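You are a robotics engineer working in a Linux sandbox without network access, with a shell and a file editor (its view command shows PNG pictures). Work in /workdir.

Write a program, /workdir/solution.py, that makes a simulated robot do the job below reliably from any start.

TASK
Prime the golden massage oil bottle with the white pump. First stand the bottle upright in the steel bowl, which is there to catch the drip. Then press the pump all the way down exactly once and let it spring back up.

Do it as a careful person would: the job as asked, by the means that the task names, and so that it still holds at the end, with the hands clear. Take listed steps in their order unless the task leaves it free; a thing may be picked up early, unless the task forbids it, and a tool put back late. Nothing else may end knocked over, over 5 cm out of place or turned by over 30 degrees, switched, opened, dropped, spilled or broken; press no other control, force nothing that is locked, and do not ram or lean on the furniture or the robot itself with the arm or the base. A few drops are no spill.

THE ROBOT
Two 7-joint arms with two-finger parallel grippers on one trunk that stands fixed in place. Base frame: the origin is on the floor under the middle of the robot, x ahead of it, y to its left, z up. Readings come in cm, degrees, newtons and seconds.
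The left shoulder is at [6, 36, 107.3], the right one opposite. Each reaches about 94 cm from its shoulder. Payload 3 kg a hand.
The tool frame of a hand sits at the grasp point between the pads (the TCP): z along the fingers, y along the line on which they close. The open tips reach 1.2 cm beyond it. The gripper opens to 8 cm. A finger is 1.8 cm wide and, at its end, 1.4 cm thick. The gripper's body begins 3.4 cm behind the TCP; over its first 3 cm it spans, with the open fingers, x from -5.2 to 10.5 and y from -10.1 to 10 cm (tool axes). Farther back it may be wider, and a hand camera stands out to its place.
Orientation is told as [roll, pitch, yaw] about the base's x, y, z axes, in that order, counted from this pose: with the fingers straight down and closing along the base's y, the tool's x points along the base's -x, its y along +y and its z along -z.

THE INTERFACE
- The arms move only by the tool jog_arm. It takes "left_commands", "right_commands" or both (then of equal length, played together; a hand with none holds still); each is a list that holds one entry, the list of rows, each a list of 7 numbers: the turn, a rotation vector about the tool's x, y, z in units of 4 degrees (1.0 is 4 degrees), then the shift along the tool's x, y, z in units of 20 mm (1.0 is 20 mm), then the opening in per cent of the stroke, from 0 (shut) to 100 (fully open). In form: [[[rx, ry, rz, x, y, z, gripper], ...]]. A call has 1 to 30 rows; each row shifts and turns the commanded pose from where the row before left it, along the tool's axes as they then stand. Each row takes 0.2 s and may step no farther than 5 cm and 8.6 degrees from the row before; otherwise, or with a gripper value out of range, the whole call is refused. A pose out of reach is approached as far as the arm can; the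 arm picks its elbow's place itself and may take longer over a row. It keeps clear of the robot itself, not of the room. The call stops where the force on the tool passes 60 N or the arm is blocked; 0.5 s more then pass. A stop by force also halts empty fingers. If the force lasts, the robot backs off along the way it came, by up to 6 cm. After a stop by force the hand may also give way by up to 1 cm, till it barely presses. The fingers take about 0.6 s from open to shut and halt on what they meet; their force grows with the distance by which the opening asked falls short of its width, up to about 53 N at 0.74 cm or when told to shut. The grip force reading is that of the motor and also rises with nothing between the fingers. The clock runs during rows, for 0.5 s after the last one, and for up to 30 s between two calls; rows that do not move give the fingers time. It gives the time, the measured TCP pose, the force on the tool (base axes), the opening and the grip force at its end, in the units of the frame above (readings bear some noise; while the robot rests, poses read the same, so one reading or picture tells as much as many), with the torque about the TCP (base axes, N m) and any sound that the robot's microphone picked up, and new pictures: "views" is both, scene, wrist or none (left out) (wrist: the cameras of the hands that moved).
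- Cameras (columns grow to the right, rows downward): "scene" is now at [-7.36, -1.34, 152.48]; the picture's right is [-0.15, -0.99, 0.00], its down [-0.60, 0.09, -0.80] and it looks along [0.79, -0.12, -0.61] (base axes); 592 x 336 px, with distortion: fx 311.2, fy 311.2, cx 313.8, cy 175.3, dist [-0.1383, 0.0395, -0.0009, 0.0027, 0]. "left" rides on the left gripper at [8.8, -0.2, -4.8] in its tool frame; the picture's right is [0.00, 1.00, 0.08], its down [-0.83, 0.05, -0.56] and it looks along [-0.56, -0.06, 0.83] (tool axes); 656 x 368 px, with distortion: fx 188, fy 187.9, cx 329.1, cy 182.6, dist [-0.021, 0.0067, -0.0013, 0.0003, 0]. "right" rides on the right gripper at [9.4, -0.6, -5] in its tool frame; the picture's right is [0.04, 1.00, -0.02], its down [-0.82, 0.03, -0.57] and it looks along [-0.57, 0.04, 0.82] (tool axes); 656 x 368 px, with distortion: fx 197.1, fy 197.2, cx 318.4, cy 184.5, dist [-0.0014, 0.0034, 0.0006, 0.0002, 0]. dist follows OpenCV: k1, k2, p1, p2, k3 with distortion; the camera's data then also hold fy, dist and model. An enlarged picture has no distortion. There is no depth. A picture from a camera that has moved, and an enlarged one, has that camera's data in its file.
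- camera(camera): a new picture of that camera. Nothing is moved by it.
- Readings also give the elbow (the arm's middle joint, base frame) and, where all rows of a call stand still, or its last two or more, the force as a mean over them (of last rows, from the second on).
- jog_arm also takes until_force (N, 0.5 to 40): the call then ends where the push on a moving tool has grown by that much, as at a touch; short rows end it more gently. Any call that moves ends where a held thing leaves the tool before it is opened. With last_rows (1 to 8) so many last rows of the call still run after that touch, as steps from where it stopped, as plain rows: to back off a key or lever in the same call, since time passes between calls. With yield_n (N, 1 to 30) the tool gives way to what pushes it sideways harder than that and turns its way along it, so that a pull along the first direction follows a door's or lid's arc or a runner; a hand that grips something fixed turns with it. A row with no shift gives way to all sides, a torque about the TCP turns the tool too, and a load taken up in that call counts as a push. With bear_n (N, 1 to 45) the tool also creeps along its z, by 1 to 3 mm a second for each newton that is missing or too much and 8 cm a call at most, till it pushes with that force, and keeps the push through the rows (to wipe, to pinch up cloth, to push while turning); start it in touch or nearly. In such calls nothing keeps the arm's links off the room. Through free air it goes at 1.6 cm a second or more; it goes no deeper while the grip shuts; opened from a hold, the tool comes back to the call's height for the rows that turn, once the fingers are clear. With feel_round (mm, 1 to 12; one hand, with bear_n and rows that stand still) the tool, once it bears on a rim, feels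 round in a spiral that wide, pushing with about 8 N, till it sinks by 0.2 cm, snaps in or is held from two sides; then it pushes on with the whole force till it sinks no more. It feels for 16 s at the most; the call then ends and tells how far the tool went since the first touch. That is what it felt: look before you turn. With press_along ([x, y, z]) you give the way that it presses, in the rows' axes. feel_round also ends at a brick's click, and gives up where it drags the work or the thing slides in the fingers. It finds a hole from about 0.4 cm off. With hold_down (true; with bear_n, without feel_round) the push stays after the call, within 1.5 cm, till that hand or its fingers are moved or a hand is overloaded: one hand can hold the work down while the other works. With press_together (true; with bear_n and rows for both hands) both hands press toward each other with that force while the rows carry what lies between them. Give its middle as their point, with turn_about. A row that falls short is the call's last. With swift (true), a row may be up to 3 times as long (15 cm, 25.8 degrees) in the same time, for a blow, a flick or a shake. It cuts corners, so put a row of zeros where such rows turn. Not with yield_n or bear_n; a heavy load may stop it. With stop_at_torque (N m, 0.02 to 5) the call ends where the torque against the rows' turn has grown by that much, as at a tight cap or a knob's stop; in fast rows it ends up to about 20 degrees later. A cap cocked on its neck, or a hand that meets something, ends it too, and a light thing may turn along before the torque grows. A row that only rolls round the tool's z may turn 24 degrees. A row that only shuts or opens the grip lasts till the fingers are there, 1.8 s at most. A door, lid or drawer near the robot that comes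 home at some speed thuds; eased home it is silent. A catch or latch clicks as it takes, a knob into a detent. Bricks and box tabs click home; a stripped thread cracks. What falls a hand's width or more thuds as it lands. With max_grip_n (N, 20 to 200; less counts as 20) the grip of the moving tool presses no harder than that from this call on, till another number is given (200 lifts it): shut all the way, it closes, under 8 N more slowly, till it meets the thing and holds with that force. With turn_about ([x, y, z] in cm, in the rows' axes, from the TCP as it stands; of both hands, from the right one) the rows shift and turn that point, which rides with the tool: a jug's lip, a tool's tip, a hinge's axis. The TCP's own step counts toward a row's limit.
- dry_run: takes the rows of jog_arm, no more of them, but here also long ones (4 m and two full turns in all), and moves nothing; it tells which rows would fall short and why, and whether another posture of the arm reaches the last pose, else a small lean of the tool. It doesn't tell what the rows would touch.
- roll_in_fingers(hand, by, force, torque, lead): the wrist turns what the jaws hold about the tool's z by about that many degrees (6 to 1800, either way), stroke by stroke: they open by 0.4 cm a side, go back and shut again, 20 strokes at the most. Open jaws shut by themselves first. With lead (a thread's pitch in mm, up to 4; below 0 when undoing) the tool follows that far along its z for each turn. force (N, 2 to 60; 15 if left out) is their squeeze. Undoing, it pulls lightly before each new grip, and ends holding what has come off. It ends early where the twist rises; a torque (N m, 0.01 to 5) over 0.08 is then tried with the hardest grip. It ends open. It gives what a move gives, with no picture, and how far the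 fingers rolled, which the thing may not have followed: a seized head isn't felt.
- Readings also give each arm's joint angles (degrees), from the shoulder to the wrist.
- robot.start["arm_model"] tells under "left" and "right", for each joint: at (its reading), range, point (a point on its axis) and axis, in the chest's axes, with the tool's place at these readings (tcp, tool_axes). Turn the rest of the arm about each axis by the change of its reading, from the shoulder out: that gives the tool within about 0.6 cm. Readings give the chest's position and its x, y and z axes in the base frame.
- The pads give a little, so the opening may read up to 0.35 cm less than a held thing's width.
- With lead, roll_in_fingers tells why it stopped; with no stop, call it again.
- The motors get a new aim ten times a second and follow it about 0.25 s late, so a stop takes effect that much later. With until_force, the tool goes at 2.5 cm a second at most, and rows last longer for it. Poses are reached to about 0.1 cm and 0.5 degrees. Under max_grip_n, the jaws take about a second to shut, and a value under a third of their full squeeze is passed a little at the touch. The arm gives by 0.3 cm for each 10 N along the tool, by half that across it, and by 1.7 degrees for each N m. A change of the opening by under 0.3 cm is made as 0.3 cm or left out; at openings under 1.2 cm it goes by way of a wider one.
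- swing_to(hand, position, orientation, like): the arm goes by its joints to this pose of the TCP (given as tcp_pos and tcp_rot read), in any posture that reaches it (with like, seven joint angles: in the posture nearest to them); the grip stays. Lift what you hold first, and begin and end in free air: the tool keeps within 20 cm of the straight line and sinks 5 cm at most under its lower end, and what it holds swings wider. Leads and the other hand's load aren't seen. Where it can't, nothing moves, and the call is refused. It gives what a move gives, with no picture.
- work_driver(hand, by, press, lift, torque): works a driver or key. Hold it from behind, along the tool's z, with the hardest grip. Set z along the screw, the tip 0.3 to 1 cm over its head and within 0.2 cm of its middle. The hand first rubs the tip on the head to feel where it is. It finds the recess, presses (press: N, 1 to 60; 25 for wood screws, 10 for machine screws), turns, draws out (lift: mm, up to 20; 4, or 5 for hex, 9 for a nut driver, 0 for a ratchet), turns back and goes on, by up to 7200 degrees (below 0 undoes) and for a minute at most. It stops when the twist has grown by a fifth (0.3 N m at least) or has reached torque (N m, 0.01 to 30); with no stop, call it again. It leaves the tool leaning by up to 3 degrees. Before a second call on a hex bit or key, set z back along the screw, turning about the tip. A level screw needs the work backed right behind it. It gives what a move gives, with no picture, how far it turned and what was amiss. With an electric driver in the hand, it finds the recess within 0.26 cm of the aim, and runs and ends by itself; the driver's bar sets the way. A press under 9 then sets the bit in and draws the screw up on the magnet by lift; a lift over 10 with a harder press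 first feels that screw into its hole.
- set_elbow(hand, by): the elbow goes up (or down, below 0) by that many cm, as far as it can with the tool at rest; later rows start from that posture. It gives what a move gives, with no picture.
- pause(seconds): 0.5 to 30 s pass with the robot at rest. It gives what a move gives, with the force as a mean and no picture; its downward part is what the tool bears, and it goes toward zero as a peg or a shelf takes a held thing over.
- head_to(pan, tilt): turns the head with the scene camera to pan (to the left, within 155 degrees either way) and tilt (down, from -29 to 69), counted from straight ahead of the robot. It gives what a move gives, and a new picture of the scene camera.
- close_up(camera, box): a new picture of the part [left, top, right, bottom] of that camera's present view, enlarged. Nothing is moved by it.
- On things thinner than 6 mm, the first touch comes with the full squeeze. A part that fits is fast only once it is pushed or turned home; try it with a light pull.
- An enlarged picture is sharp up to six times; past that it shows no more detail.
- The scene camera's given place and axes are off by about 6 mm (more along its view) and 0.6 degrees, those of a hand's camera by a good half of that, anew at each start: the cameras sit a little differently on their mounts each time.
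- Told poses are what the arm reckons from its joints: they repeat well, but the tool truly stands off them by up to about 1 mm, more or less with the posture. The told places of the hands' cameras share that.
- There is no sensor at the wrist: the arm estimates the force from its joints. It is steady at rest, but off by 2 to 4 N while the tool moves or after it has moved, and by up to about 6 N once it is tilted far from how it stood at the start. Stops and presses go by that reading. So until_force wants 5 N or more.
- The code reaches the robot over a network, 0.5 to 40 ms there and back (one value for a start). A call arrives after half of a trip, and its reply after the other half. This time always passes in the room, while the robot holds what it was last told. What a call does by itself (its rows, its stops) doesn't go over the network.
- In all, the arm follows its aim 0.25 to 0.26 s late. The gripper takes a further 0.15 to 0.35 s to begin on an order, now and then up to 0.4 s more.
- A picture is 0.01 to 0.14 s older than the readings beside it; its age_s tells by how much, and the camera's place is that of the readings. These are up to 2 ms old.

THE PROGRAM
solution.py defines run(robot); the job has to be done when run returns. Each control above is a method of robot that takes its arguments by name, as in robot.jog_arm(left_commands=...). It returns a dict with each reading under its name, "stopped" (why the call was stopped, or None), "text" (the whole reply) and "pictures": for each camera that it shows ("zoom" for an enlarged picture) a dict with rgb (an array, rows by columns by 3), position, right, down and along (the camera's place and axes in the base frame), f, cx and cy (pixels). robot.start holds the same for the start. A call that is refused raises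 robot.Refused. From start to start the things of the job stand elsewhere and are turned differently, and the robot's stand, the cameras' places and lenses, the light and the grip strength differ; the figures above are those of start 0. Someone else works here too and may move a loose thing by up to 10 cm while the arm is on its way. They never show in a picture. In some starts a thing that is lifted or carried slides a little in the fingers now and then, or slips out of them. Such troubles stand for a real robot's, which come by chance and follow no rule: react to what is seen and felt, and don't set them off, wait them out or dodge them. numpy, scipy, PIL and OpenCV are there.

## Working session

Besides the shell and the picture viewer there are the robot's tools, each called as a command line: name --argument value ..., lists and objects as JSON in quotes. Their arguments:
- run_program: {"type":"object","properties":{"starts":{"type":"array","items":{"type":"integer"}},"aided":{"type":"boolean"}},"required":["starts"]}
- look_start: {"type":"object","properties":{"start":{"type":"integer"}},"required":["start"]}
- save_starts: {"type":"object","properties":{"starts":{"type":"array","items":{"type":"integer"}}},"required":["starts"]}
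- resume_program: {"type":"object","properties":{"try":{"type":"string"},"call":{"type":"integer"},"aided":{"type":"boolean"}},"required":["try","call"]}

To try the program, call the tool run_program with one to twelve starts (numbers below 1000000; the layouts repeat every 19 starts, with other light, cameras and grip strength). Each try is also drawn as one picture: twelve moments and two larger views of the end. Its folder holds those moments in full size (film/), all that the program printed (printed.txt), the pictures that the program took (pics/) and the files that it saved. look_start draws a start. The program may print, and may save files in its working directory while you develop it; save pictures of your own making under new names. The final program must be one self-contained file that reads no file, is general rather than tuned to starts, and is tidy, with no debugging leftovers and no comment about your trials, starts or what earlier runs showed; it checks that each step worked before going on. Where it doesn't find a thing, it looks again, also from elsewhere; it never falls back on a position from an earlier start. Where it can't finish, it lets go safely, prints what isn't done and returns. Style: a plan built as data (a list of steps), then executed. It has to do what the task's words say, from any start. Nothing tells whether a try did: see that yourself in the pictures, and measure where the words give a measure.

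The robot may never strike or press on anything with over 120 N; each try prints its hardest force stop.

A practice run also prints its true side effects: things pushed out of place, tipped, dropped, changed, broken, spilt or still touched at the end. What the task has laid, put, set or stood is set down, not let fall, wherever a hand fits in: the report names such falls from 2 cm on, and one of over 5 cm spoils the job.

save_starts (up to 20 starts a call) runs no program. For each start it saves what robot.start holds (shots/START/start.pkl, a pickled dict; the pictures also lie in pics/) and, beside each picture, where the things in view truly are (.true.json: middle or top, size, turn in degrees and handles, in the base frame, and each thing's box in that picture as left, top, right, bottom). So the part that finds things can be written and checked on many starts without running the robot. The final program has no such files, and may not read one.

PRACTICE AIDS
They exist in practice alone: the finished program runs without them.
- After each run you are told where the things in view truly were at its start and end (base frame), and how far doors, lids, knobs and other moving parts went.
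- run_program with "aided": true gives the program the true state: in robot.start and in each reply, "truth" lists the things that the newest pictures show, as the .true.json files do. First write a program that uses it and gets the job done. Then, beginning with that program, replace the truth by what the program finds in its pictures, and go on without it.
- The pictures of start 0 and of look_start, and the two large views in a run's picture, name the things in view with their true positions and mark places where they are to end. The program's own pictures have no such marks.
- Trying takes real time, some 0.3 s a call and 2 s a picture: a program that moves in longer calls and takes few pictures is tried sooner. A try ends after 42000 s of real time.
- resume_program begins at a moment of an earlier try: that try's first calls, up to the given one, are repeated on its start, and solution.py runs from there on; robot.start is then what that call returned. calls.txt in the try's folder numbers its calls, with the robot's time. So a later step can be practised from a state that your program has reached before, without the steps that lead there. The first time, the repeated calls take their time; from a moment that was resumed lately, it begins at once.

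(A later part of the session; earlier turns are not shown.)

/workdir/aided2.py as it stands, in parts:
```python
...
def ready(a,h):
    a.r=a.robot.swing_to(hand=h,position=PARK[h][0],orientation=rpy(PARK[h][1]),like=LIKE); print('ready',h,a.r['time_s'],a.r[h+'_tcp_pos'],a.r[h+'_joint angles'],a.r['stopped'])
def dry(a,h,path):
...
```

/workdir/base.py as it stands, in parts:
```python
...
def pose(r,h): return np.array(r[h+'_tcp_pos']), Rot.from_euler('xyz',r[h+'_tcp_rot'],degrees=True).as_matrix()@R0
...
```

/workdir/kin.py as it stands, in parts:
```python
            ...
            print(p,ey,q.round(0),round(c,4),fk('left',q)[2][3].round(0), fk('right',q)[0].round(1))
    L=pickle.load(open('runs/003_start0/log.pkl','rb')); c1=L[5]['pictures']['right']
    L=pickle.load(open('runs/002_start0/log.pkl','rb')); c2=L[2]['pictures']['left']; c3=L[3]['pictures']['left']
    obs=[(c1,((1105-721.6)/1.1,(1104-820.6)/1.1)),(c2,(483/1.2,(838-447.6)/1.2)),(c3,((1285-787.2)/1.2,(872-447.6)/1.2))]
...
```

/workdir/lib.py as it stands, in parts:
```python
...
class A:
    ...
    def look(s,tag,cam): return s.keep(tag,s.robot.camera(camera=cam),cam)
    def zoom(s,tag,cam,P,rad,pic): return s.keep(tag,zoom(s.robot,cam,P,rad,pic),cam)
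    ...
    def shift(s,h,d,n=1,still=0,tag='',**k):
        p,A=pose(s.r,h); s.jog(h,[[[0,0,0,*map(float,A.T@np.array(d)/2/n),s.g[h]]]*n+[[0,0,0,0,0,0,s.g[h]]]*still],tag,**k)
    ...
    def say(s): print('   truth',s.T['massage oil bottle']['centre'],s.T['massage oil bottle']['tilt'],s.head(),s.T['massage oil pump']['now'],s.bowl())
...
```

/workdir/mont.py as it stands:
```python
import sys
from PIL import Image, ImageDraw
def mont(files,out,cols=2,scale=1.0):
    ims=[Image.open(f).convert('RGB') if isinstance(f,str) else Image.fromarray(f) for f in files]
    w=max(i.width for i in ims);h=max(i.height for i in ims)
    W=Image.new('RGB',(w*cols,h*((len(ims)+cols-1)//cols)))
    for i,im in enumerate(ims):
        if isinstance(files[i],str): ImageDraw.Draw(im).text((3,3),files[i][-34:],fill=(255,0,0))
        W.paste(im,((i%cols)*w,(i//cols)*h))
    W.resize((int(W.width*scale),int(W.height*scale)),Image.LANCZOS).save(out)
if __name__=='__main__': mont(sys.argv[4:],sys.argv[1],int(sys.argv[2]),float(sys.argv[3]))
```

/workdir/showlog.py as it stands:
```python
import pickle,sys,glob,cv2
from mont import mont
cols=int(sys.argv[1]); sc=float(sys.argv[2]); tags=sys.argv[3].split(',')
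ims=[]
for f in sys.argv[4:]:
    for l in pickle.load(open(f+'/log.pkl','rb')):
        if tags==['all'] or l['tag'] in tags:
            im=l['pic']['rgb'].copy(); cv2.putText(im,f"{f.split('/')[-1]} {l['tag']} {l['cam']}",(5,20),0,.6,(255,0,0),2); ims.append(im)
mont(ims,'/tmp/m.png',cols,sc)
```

View /tmp/m.png

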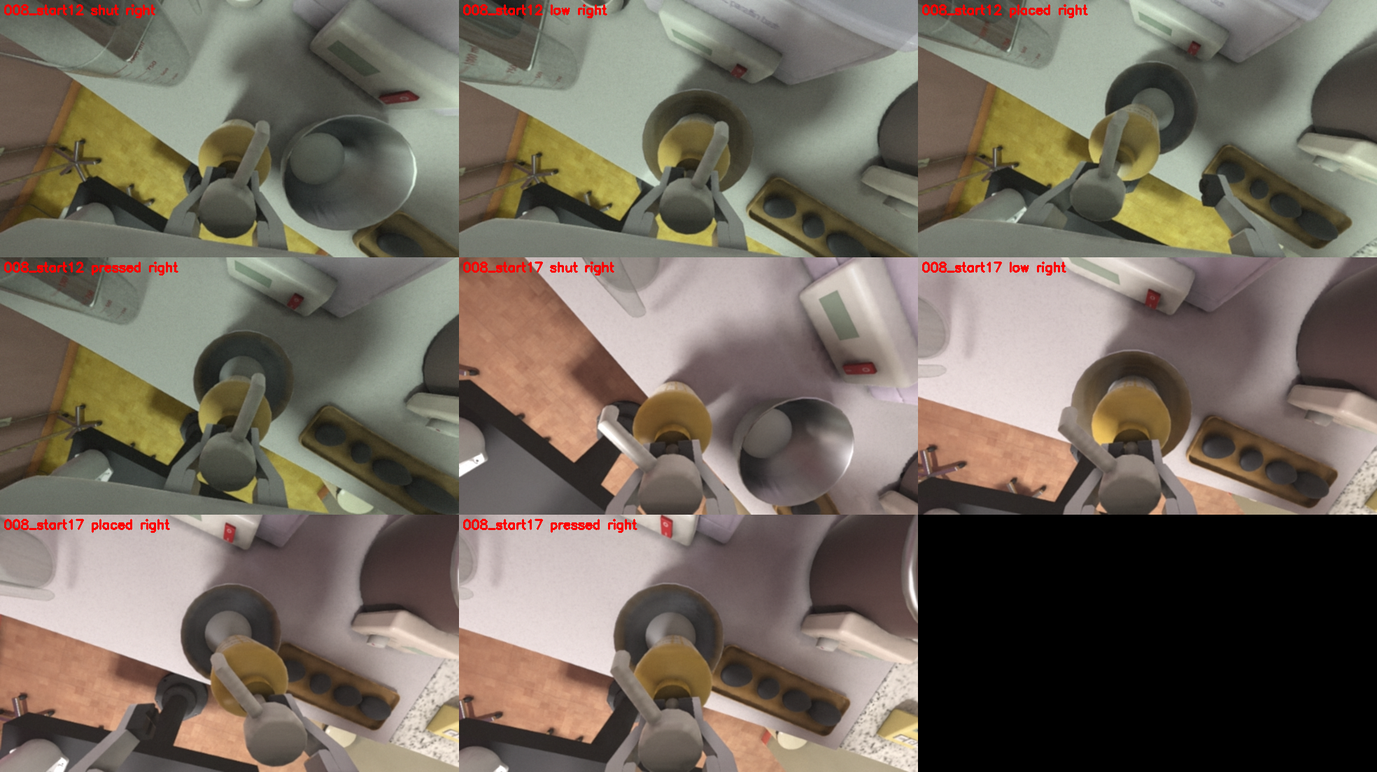

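```bash
cd /workdir; grep -n -E "42.1|44.3" runs/008_start12/calls.txt; cat base.py lib.py > solution.py; cat >> solution.py <<'E'
def job(a,robot):
    h='right';o='left'; c=a.look('x',h); a.say(); p,R=pose(a.r,h)
    a.zoom('z',h,p-R[:,2],2.2,c)
    for g in (18,26):
        a.g[h]=g; a.shift(h,[0,0,0],still=3,tag='open'); c=a.look('x',h); a.say(); a.zoom('z',h,p-R[:,2],2.2,c)
    for k in range(3):
        a.shift(h,[0,0,-.25],still=3,tag='down'); c=a.look('x',h); a.say(); a.zoom('z',h,p-R[:,2],2.2,c)
    for g in (50,100):
        a.g[h]=g; a.shift(h,[0,0,0],still=3,tag='open'); c=a.look('x',h); a.say(); a.zoom('z',h,p-R[:,2],3.5,c)
E
```

```text
35:35 42.1 s jog_arm
36:36 44.3 s jog_arm
```

resume_program --try "008_start12" --call 35 --aided true

```text
start 12: the program ran to its end; ended at 54 s after 23 calls; force stops 0; side effects: none; picture: runs/009_start12/film.png
truly, at the start (base frame, cm): massage oil bottle middle [70.6, 5.1, 98.8], turned 98.0 degrees; rinsing bowl middle [75.4, -9.4, 95.5], turned -89.0 degrees; massage oil pump middle [71.2, 5.2, 108.9], slid to -0.0 (shut 0.0, open 1.3); massage stone middle [69.4, -31.1, 93.3], turned 89.0 degrees; massage stone middle [68.9, -39.2, 93.5], turned 90.0 degrees
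truly, at the end (base frame, cm): massage oil bottle middle [75.7, -9.4, 99.3], turned 93.0 degrees; rinsing bowl middle [75.4, -9.4, 95.5], turned -89.0 degrees; massage oil pump middle [76.3, -9.4, 109.4], slid to -0.0 (shut 0.0, open 1.3); paraffin bath power switch middle [88.6, -10.5, 96.2], turned to -7.0 degrees (shut -7.0, open 7.0); paraffin bath lid middle [101.7, -6.3, 105.6], turned to -0.0 degrees (shut 0.0, open 92.0); massage stone middle [69.4, -31.1, 93.3], turned 89.0 degrees; paraffin bath middle [100.3, -6.2, 98.5], turned -94.0 degrees; massage stone middle [68.9, -39.2, 93.5], turned 90.0 degrees; measuring jug middle [77.8, 23.6, 99.2], turned -21.0 degrees; oil bowl middle [92.8, 17.2, 93.8], turned 120.0 degrees; stone heater dial middle [80.3, -44.5, 96.0], turned to 0.0 degrees (shut 0.0, open 140.0); stone tray middle [68.3, -42.9, 92.7], turned 84.0 degrees; massage stone middle [68.0, -46.7, 93.4], turned 99.0 degrees; stone heater middle [94.6, -48.9, 98.4], turned -94.0 degrees
truly, parts that move: massage oil pump slides from 0 (shut) to 13 (open) mm: -0 at the start, -0 to -0 on the way, -0 at the end; stone heater dial turns from 0 (shut) to 140 (open) degrees: 0 at the start, 0 to 0 on the way, 0 at the end; paraffin bath power switch turns from -7 (shut) to 7 (open) degrees: -7 at the start, -7 to -7 on the way, -7 at the end; paraffin bath lid turns from 0 (shut) to 92 (open) degrees: -0 at the start, -0 to -0 on the way, -0 at the end
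```

```bash
cd /workdir; d=$(ls -d runs/* | tail -1); sed 's/None \[\]//' $d/out.txt | cut -c1-300; python3 showlog.py 3 0.7 z $d
```

```text
   truth [75.8, -9.2, 99.6] 4 [ 75.1  -9.5 110.6] -0.0 [75.4 -9.4 95.5]
open 44.7 right [75.4, -9.41, 108.23] [-0.4, 27.9, -159.5] F [1.8, 1.2, 0.2] w 1.51 0.8 
   truth [75.8, -9.1, 99.5] 2 [ 75.4  -9.3 110.5] -0.0 [75.4 -9.4 95.5]
open 46.2 right [75.39, -9.45, 108.13] [-0.4, 27.8, -159.5] F [1.5, 0.7, -3.5] w 2.1 0.1 
   truth [75.6, -9.5, 99.4] 1 [ 75.5  -9.5 110.4] -0.0 [75.4 -9.4 95.5]
down 47.5 right [75.41, -9.44, 107.84] [-0.4, 27.9, -159.5] F [1.4, 0.7, 1.8] w 2.11 0.1 
   truth [75.7, -9.4, 99.3] 0 [ 75.7  -9.4 110.4] -0.0 [75.4 -9.4 95.5]
down 48.9 right [75.4, -9.42, 107.7] [-0.3, 27.9, -159.4] F [0.8, 1.5, 4.0] w 2.12 0.3 
   truth [75.7, -9.4, 99.3] 0 [ 75.7  -9.4 110.4] -0.0 [75.4 -9.4 95.5]
down 50.2 right [75.39, -9.42, 107.7] [-0.2, 28.1, -159.4] F [0.7, 1.3, 7.7] w 2.12 0.3 
   truth [75.7, -9.4, 99.3] 0 [ 75.7  -9.4 110.4] -0.0 [75.4 -9.4 95.5]
open 52.3 right [75.38, -9.42, 107.7] [-0.1, 28.0, -159.3] F [0.2, 1.4, 1.7] w 4.01 0.1 
   truth [75.7, -9.4, 99.3] 0 [ 75.7  -9.4 110.4] -0.0 [75.4 -9.4 95.5]
open 54.0 right [75.38, -9.42, 107.7] [-0.1, 28.0, -159.3] F [0.1, 1.4, 1.7] w 8.0 0.1 
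   truth [75.7, -9.4, 99.3] 0 [ 75.7  -9.4 110.4] -0.0 [75.4 -9.4 95.5]
```

View /tmp/m.png

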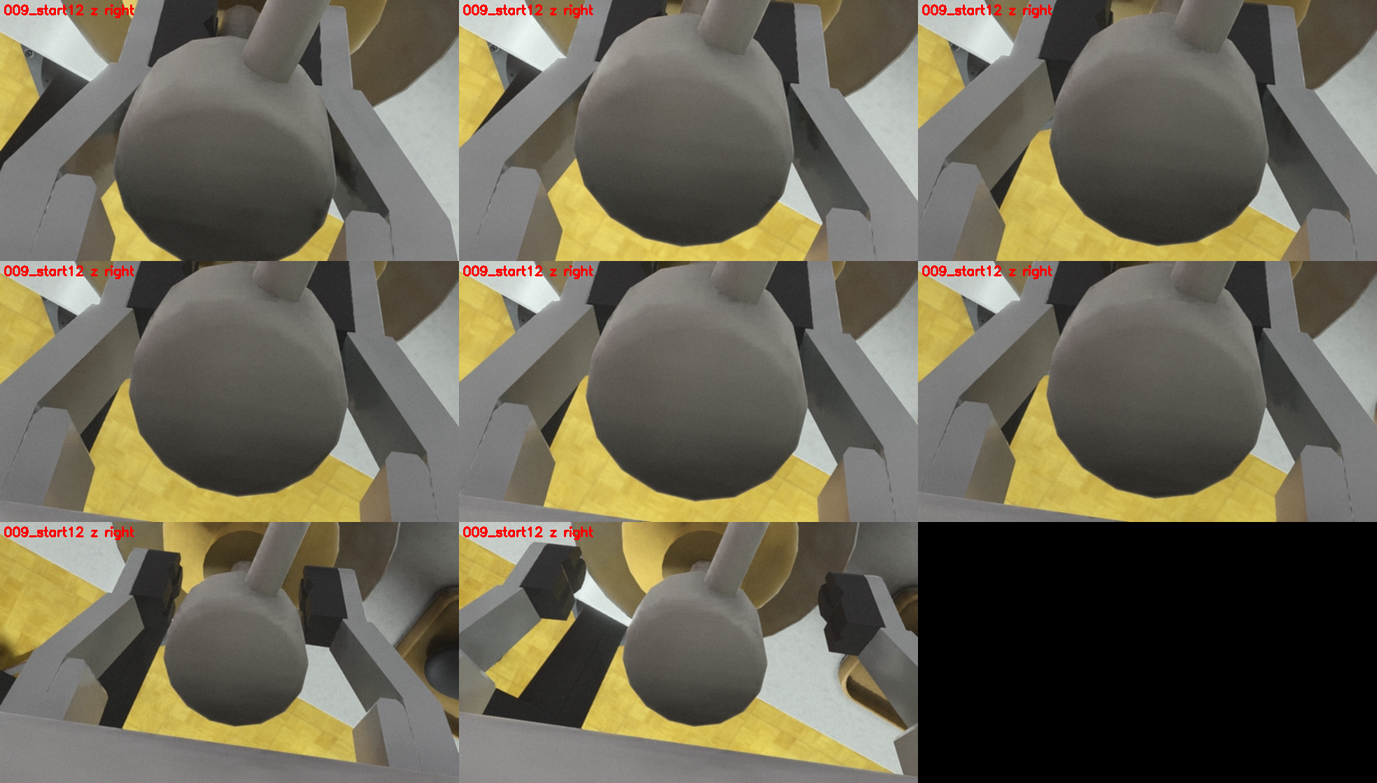

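```bash
cd /workdir; python3 showlog.py 3 0.9 pads runs/008_start{3,6,10,12,14,16}
```

```text
(no output)
```

View /tmp/m.png

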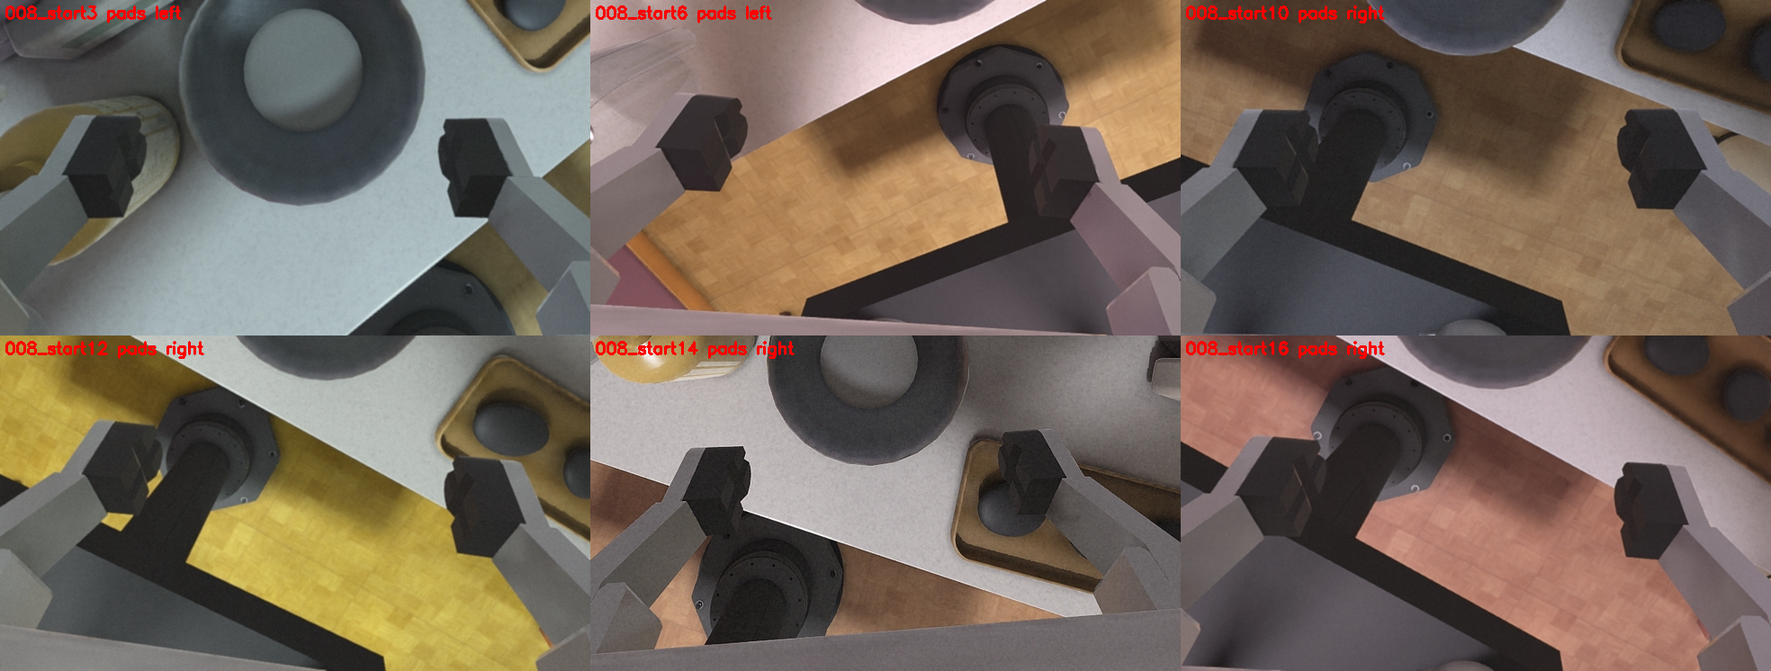

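```bash
cd /workdir; cat > vis.py <<'E'
import cv2
import numpy as np
from scipy.ndimage import gaussian_filter1d, map_coordinates
from scipy.optimize import least_squares


class View:
    def __init__(self, picture, offset=0.0):
        self.rgb = picture["rgb"].astype(np.float32)
        self.position = np.asarray(picture["position"], float) + offset
        self.axes = np.array([picture["right"], picture["down"], picture["along"]], float)
        self.focal = np.array([picture["f"], picture.get("fy", picture["f"])], float)
        self.middle = np.array([picture["cx"], picture["cy"]], float)
        self.dist = picture.get("dist")
        self.size = np.array(self.rgb.shape[1::-1])
        smooth = cv2.GaussianBlur(self.rgb, (0, 0), 0.8)
        self.light = np.log(smooth + 12.0)
        red, green, blue = np.moveaxis(smooth, 2, 0)
        self.gold = (np.minimum(red, green) - blue) / (np.maximum(red, green) + 12.0)
        self.dark = -self.light.mean(2)

    def project(self, points):
        local = (np.asarray(points, float) - self.position) @ self.axes.T
        depth = np.maximum(local[..., 2], 1e-3)
        x, y = local[..., 0] / depth, local[..., 1] / depth
        if self.dist is not None:
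            k1, k2, p1, p2, k3 = self.dist
            r2 = x * x + y * y
            gain = 1 + r2 * (k1 + r2 * (k2 + r2 * k3))
            x, y = (x * gain + 2 * p1 * x * y + p2 * (r2 + 2 * x * x),
                    y * gain + 2 * p2 * x * y + p1 * (r2 + 2 * y * y))
        return np.stack([x, y], -1) * self.focal + self.middle

def sample(image, pixels):
    return map_coordinates(image, [pixels[..., 1], pixels[..., 0]], order=1, cval=np.nan)

def normals(view, points, tangents):
    pixels = view.project(points)
    along = view.project(points + 0.01 * tangents) - pixels
    along /= np.linalg.norm(along, axis=-1, keepdims=True) + 1e-12
    return pixels, np.stack([-along[..., 1], along[..., 0]], -1)

def edges(image, pixels, out, reach, signed=True):
    steps = np.arange(-reach - 2, reach + 2.01, 0.5)
    prof = sample(image, pixels[:, None] + steps[:, None] * out[:, None])
    drop = -gaussian_filter1d(prof, 1.5, axis=1, order=1)*2
    drop = np.nan_to_num(drop if signed else np.abs(drop))
    k = np.argmax((drop*np.exp(-.5*(steps/reach/1.2)**2))[:, 3:-3], 1) + 3
    i = np.arange(len(k)); a, b, c = drop[i, k - 1], drop[i, k], drop[i, k + 1]
    sub = np.clip(0.5 * (a - c) / np.minimum(a - 2 * b + c, -1e-9), -1, 1)
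    return steps[k] + 0.5 * sub, b

def ring(r, z, n=72):
    a = np.linspace(0, 2*np.pi, n, endpoint=False)
    return np.stack([r*np.cos(a), r*np.sin(a), np.full(n, z)], 1)

def silhouette(view, cloud, n=120):
    pix = view.project(cloud)
    idx = cv2.convexHull(pix.astype(np.float32), clockwise=True, returnPoints=False).ravel()
    idx = np.r_[idx, idx[0]]
    run = np.r_[0, np.cumsum(np.linalg.norm(np.diff(pix[idx], axis=0), axis=1))]
    at = (np.arange(n) + .5) / n * run[-1]
    k = np.searchsorted(run, at) - 1
    return idx[k], idx[k+1], ((at - run[k]) / (run[k+1] - run[k]))[:, None]
E
cat > /tmp/pad.py <<'E'
import sys,glob,pickle; sys.path.insert(0,'/workdir')
from vis import *; from base import pose
from mont import mont
D=[]
for f in sorted(glob.glob('runs/00[68]_*/log.pkl')):
    for l in pickle.load(open(f,'rb')):
        if l['tag']=='pads': D.append((f,l)); break
def model(m):
    hx,zb,zt,t,t2,zi,hx2=m
    segs=[((hx,t-.1,zt),(hx,.1,zt)),((.5,0,zi),(-.4,0,zi)),((-hx2,0,0.),(-hx2,0,zb+.1)),((-hx,.1,zb),(-hx,t-.2,zb)),((-hx+.25,t2,zb),(hx-.2,t2,zb)),((hx,t,zb+.15),(hx,t,zt-.25))]
    P=[];T=[];I=[]
    for s in(1,-1):
        for j,(a,b) in enumerate(segs):
            a,b=[(np.array(q)+[0,4,0])*[1,s,1] for q in (a,b)]
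            for u in np.linspace(0,1,8): P.append(a+(b-a)*u);T.append((b-a)*s);I.append(j)
    return np.array(P),np.array(T),np.array(I)
m=np.array([.875,-.65,1.0,.85,.85,1.2,.875])
V=[(View(l['pic']),*pose(l['r'],l['cam'])) for f,l in D]
O=[]
P,T,I=model(m)
g=np.arange(-1.5,1.51,.125); G=np.stack(np.meshgrid(g,g,g),-1).reshape(-1,3)
for v,p,R in V:
    _,out=normals(v,P@R.T+p,T@R.T); px=v.project((P-G[:,None])@R.T+p); w=.12*v.focal[0]/10
    c=np.clip(np.nan_to_num(sample(v.dark,px-w*out)-sample(v.dark,px+w*out)),-.2,.35).mean(1); O.append(G[c.argmax()]); 
O=np.array(O)
for reach in (7,5,3,2,2):
    P,T,I=model(m); E=[]
    for (v,p,R),o in zip(V,O):
        px,out=normals(v,(P-o)@R.T+p,T@R.T); d,s=edges(v.dark,px,out,reach); E.append((px+d[:,None]*out,out,s>.03))
    def res(x):
        P=model(x[:7])[0]
        return np.concatenate([((v.project((P-o)@R.T+p)-e)*n).sum(1)[k] for (v,p,R),o,(e,n,k) in zip(V,x[7:].reshape(-1,3),E)]+[[100*(x[5]-1.2)]])
    r=least_squares(res,np.r_[m,O.ravel()],loss='soft_l1',f_scale=.5); m=r.x[:7];O=r.x[7:].reshape(-1,3)
    print(m.round(3),np.median(abs(r.fun)))
ims=[]
for (f,l),o,e in zip(D,O,E):
    print(f,l['cam'],o.round(2),e[2].mean().round(2),l['r'][l['cam']+'_width'])
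    im=l['pic']['rgb'].copy()
    for q,k in zip(e[0],e[2]): cv2.circle(im,tuple(np.round(q).astype(int)),1,(0,255,0) if k else (255,0,0),-1)
    ims.append(im)
print(O.mean(0),O.std(0)); mont(ims[:4],'/tmp/m.png',2,1)
pickle.dump({(f,l['cam']):o for (f,l),o in zip(D,O)},open('/tmp/off.pkl','wb'))
E
python3 /tmp/pad.py
```

```text
[ 0.791 -0.606  0.96   0.908  0.738  1.2    0.972] 0.47623570708345486
[ 0.785 -0.59   0.991  0.936  0.752  1.2    0.943] 0.44186453662760483
[ 0.785 -0.591  0.987  0.933  0.75   1.2    0.949] 0.43384124500944343
[ 0.786 -0.588  0.991  0.935  0.753  1.2    0.944] 0.42804881982216025
[ 0.786 -0.587  0.992  0.937  0.754  1.2    0.942] 0.42485118230762653
runs/006_start1/log.pkl right [-0.09  0.39 -0.3 ] 0.93 8.0
runs/006_start13/log.pkl right [-0.96  0.12  1.06] 0.82 8.01
runs/006_start2/log.pkl right [ 0.05  0.4  -0.03] 0.92 7.99
runs/006_start3/log.pkl left [ 0.29  0.17 -0.56] 1.0 7.99
runs/006_start4/log.pkl left [-0.42  0.48  0.3 ] 0.94 8.0
runs/006_start5/log.pkl right [-0.2   0.21  0.22] 0.93 8.02
runs/006_start6/log.pkl left [-0.34  0.09  0.22] 1.0 8.0
runs/006_start7/log.pkl left [-0.17 -0.25 -0.26] 0.94 8.0
runs/006_start8/log.pkl right [-0.54 -0.15 -0.  ] 0.96 8.0
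runs/006_start9/log.pkl right [-0.08 -0.3  -0.55] 0.78 7.99
runs/008_start10/log.pkl right [-0.6   0.33  0.15] 0.84 8.01
runs/008_start11/log.pkl left [-0.29  0.45 -0.45] 0.8 8.0
runs/008_start12/log.pkl right [-0.68  0.03  0.28] 0.9 8.0
runs/008_start14/log.pkl right [ 0.19  0.17 -0.4 ] 0.86 7.99
runs/008_start15/log.pkl left [-0.2   0.24 -0.02] 1.0 8.01
runs/008_start16/log.pkl right [-0.26  0.2   0.25] 0.92 8.0
runs/008_start17/log.pkl right [-0.32  0.31  0.58] 0.84 7.99
runs/008_start18/log.pkl right [-0.15  0.1  -0.46] 0.77 8.01
runs/008_start20/log.pkl right [ 0.22 -0.03 -0.89] 0.91 7.99
runs/008_start23/log.pkl left [-0.74 -0.03  0.6 ] 1.0 8.0
runs/008_start3/log.pkl left [ 0.3   0.14 -0.59] 1.0 7.99
runs/008_start6/log.pkl left [-0.41  0.04  0.2 ] 0.77 8.0
[-0.24443266  0.14137218 -0.02902591] [0.32940649 0.20611061 0.4601536 ]
```

View /tmp/m.png

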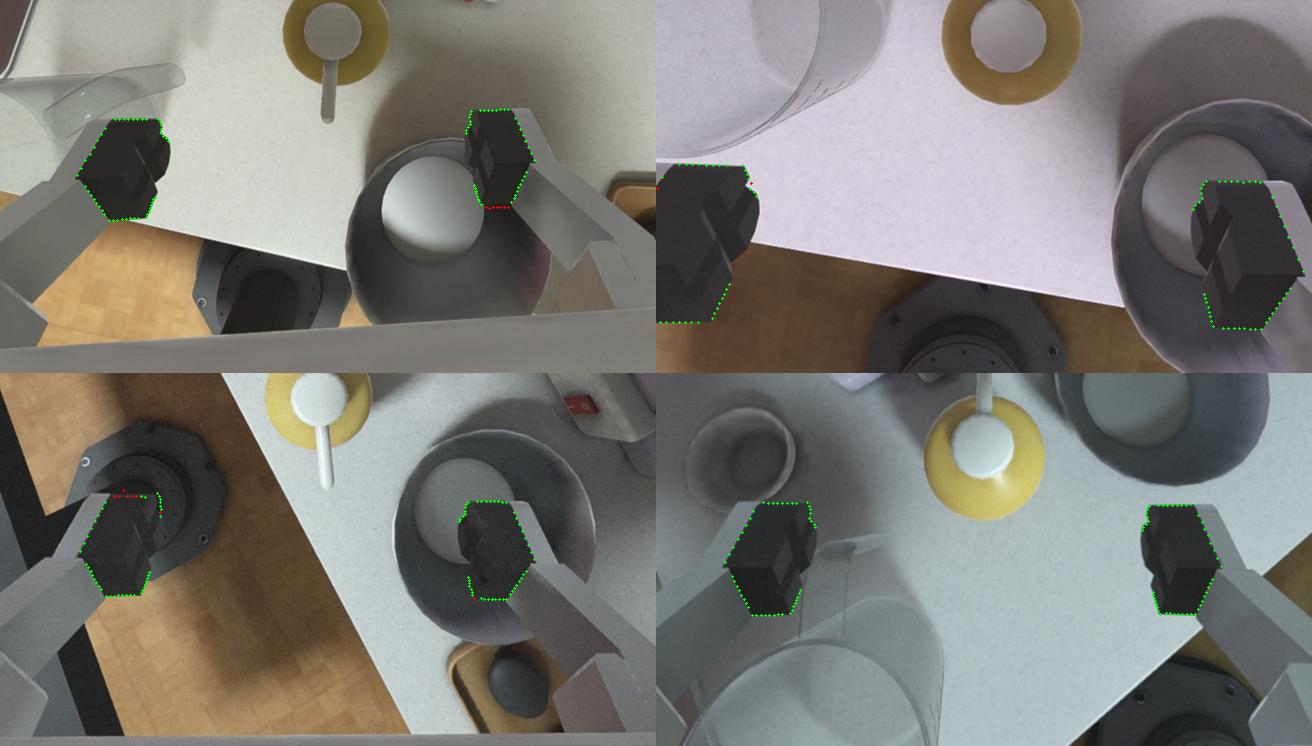

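```bash
cd /workdir; cat > /tmp/bot.py <<'E'
import sys,glob,pickle; sys.path.insert(0,'/workdir')
from vis import *; from base import pose
from mont import mont
# profile from the side views
L=pickle.load(open('runs/003_start0/log.pkl','rb')); L2=pickle.load(open('runs/002_start0/log.pkl','rb'))
VS=[View(L[6]['pictures']['zoom']),View(L[7]['pictures']['zoom']),View(L[5]['pictures']['right']),View(L2[4]['pictures']['zoom']),View(L2[3]['pictures']['left']),View(L2[0]['pictures']['zoom'])]
grp=[0,0,0,1,1,2]
def cloud(m): return np.concatenate([ring(r,z) for r,z in [(m[0],0),(m[1],m[2]),(m[1],m[3]),(m[4],11),(m[5],11.7),(m[6],12.4)]])
m=np.array([3.7,4.03,.4,10.3,3.8,3.1,1.6]); O=np.array([[71.1,3.8,90.2],[71.1,3.8,90.9],[71.1,4.8,90.]])
for k,j in enumerate((1,4,5)):
    v=VS[j]; C=cloud(m); a,b,u=silhouette(v,C+O[k]); P=C[a]*(1-u)+C[b]*u; _,out=normals(v,P+O[k],C[b]-C[a])
    g=np.arange(-3,3.01,.25); G=np.stack(np.meshgrid(g,g,g),-1).reshape(-1,3); px=v.project(P+O[k]+G[:,None])
    O[k]+=G[np.nan_to_num(sample(v.gold,px-3*out)-sample(v.gold,px+3*out)).mean(1).argmax()]
for reach in (10,6,4,3,3):
    C=cloud(m);E=[]
    for v,k in zip(VS,grp):
        a,b,u=silhouette(v,C+O[k],300); px,out=normals(v,C[a]*(1-u)+C[b]*u+O[k],C[b]-C[a]); d,s=edges(v.gold,px,out,reach); E.append((a,b,u,px+d[:,None]*out,out,s>.03))
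    def res(x):
        C=cloud(x[:7]);O=x[7:].reshape(-1,3)
        return np.concatenate([((v.project(C[a]*(1-u)+C[b]*u+O[k])-e)*n).sum(1)[ok] for v,k,(a,b,u,e,n,ok) in zip(VS,grp,E)]+[[100*(x[1]-4.0)]])
    r=least_squares(res,np.r_[m,O.ravel()],loss='cauchy',f_scale=.7); m=r.x[:7];O=r.x[7:].reshape(-1,3)
print(m.round(2),O.round(2),np.median(abs(r.fun)))
off=pickle.load(open('/tmp/off.pkl','rb'))
B=cloud(m); H=np.concatenate([ring(r,z) for r,z in [(1.56,16.7),(1.56,17.75)]])
rows=[]
for (f,cam),o in off.items():
    for l in pickle.load(open(f,'rb')):
        if l['tag'] in('hoverz','prez') and l['cam']==cam:
            p,R=pose(l['r'],cam); v=View(l['pic'],R@o); t=np.array(l['T']['massage oil pump']['handles'][0])-[0,0,17.9]; res_=[]
            for C,sg in((B,1),(H,-1)):
                x=t.copy()
                for reach in(20,8,3):
                    a,b,u=silhouette(v,C+x); P=C[a]*(1-u)+C[b]*u; px,out=normals(v,P+x,C[b]-C[a]); d,s=edges(sg*v.gold,px,out,reach); e=px+d[:,None]*out
                    r=least_squares(lambda x:((v.project(P+x)-e)*out).sum(1)[s>.03],x,loss='cauchy',f_scale=reach/4); x=r.x
                res_+=[*(R.T@(x-t)),x[2]-t[2],(abs(r.fun)<1.5).sum()/len(P)]
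            rows.append([l['tag']=='prez']+res_); print(f[5:-8],l['tag'],cam,np.round(res_,2))
rows=np.array(rows,float)
for k in(0,1): print(np.median(rows[rows[:,0]==k],0).round(2),rows[rows[:,0]==k].std(0).round(2))
E
python3 /tmp/bot.py
```

```text
[ 3.91  4.    0.2  10.54  3.91  3.32  1.81] [[70.93  3.85 90.26]
 [70.59  4.11 90.68]
 [71.6   5.4  88.87]] 0.2807865929566854
006_start1 hoverz right [-0.54 -0.2   0.58 -0.79  0.96  0.24 -0.05 -0.38  0.45  0.92]
006_start13 hoverz right [-0.54 -0.06  0.52 -0.75  0.95  0.22 -0.02 -0.33  0.39  0.92]
006_start2 hoverz right [-0.34 -0.21  0.59 -0.67  0.95  0.13 -0.15  0.02  0.07  0.93]
006_start3 hoverz left [-0.37 -0.02  0.45 -0.57  0.93  0.13  0.01 -0.04  0.12  0.93]
006_start4 hoverz left [-0.52  0.05  0.45 -0.68  0.94  0.08  0.08 -0.17  0.19  0.92]
006_start4 hoverz left [-0.58 -0.04  0.4  -0.68  0.96  0.03 -0.01 -0.21  0.18  0.92]
006_start5 hoverz right [-0.78 -0.08  0.22 -0.71  0.97 -0.16  0.   -0.3   0.1   0.93]
006_start6 hoverz left [-0.64 -0.13  0.54 -0.82  0.87  0.09 -0.07 -0.31  0.29  0.92]
006_start6 hoverz left [-0.44 -0.01  0.47 -0.65  0.78  0.18 -0.01 -0.28  0.33  0.92]
006_start7 hoverz left [-0.59  0.02  0.45 -0.72  0.96  0.01 -0.01 -0.2   0.16  0.92]
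006_start7 hoverz left [-0.58  0.03  0.42 -0.7   0.96  0.01 -0.01 -0.22  0.18  0.92]
006_start8 hoverz right [-0.46  0.07  0.47 -0.65  0.85  0.14  0.09 -0.24  0.27  0.92]
006_start9 hoverz right [-0.4  -0.03  0.43 -0.59  0.94  0.1   0.01 -0.15  0.18  0.92]
008_start10 hoverz right [-0.19 -0.06  0.45 -0.49  0.95  0.13  0.03 -0.31  0.34  0.92]
008_start10 prez right [-0.17 -0.05  0.32 -0.36  0.92  0.01  0.02 -0.14  0.12  0.92]
008_start11 hoverz left [-0.29 -0.11  0.54 -0.61  0.96  0.05 -0.04 -0.17  0.18  0.92]
008_start11 prez left [-0.23 -0.06  0.27 -0.35  0.94 -0.04  0.   -0.17  0.13  0.92]
008_start12 hoverz right [-0.41  0.08  0.48 -0.62  0.93 -0.03  0.07 -0.18  0.14  0.92]
008_start12 prez right [-0.29  0.06  0.28 -0.38  0.93 -0.09  0.05  0.01 -0.06  0.92]
008_start14 hoverz right [-0.27 -0.05  0.51 -0.56  0.95  0.17 -0.02 -0.07  0.16  0.92]
008_start14 prez right [-0.24  0.01  0.33 -0.41  0.95 -0.    0.04 -0.02  0.01  0.92]
008_start15 hoverz left [-0.58 -0.02  0.3  -0.63  0.96 -0.07 -0.06 -0.11  0.03  0.92]
008_start15 prez left [-0.44 -0.05  0.16 -0.43  0.95 -0.12 -0.07 -0.1  -0.01  0.92]
008_start16 hoverz right [-0.42 -0.15  0.51 -0.65  0.94 -0.02 -0.07 -0.21  0.17  0.92]
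008_start16 prez right [-0.32 -0.07  0.33 -0.44  0.92 -0.09  0.   -0.05 -0.    0.92]
008_start17 hoverz right [-0.28 -0.1   0.16 -0.28  0.88  0.01  0.01 -0.23  0.21  0.92]
008_start17 prez right [-0.24 -0.08  0.12 -0.22  0.82 -0.07  0.01 -0.1   0.06  0.92]
008_start18 hoverz right [-0.3  -0.09  0.6  -0.67  0.96  0.07 -0.09 -0.01  0.05  0.92]
008_start18 prez right [-0.24 -0.03  0.42 -0.48  0.95 -0.05 -0.02  0.08 -0.09  0.93]
008_start20 hoverz right [-0.37 -0.    0.59 -0.68  0.78 -0.04  0.03 -0.28  0.25  0.92]
008_start20 prez right [-0.3  -0.01  0.38 -0.47  0.7  -0.11  0.01 -0.15  0.1   0.92]
008_start20 hoverz right [-0.36  0.01  0.64 -0.73  0.86 -0.02  0.05 -0.21  0.18  0.92]
008_start20 prez right [-0.23  0.09  0.36 -0.42  0.72 -0.05  0.09 -0.16  0.13  0.92]
008_start23 hoverz left [-0.32  0.18  0.42 -0.53  0.91  0.09  0.16 -0.2   0.22  0.92]
008_start23 prez left [-0.18  0.19  0.25 -0.31  0.84  0.01  0.17 -0.05  0.04  0.92]
008_start3 hoverz left [-0.35 -0.07  0.42 -0.54  0.95  0.1  -0.03 -0.02  0.08  0.93]
008_start3 prez left [-0.23 -0.01  0.25 -0.34  0.91  0.02  0.02  0.02  0.    0.93]
008_start6 hoverz left [-0.44 -0.2   0.53 -0.66  0.75 -0.1  -0.15 -0.31  0.25  0.92]
008_start6 prez left [-0.35 -0.13  0.41 -0.51  0.53 -0.16 -0.09 -0.13  0.06  0.92]
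008_start6 hoverz left [-0.41 -0.1   0.55 -0.66  0.82 -0.08 -0.07 -0.24  0.19  0.93]
008_start6 prez left [-0.34 -0.03  0.41 -0.51  0.63 -0.16  0.01 -0.09  0.03  0.92]
[ 0.   -0.41 -0.05  0.47 -0.66  0.94  0.07 -0.01 -0.21  0.18  0.92] [0.   0.13 0.09 0.11 0.1  0.06 0.1  0.07 0.1  0.1  0.  ]
[ 1.   -0.24 -0.03  0.32 -0.42  0.91 -0.06  0.01 -0.1   0.03  0.92] [0.   0.07 0.08 0.09 0.08 0.13 0.06 0.06 0.07 0.07 0.01]
```

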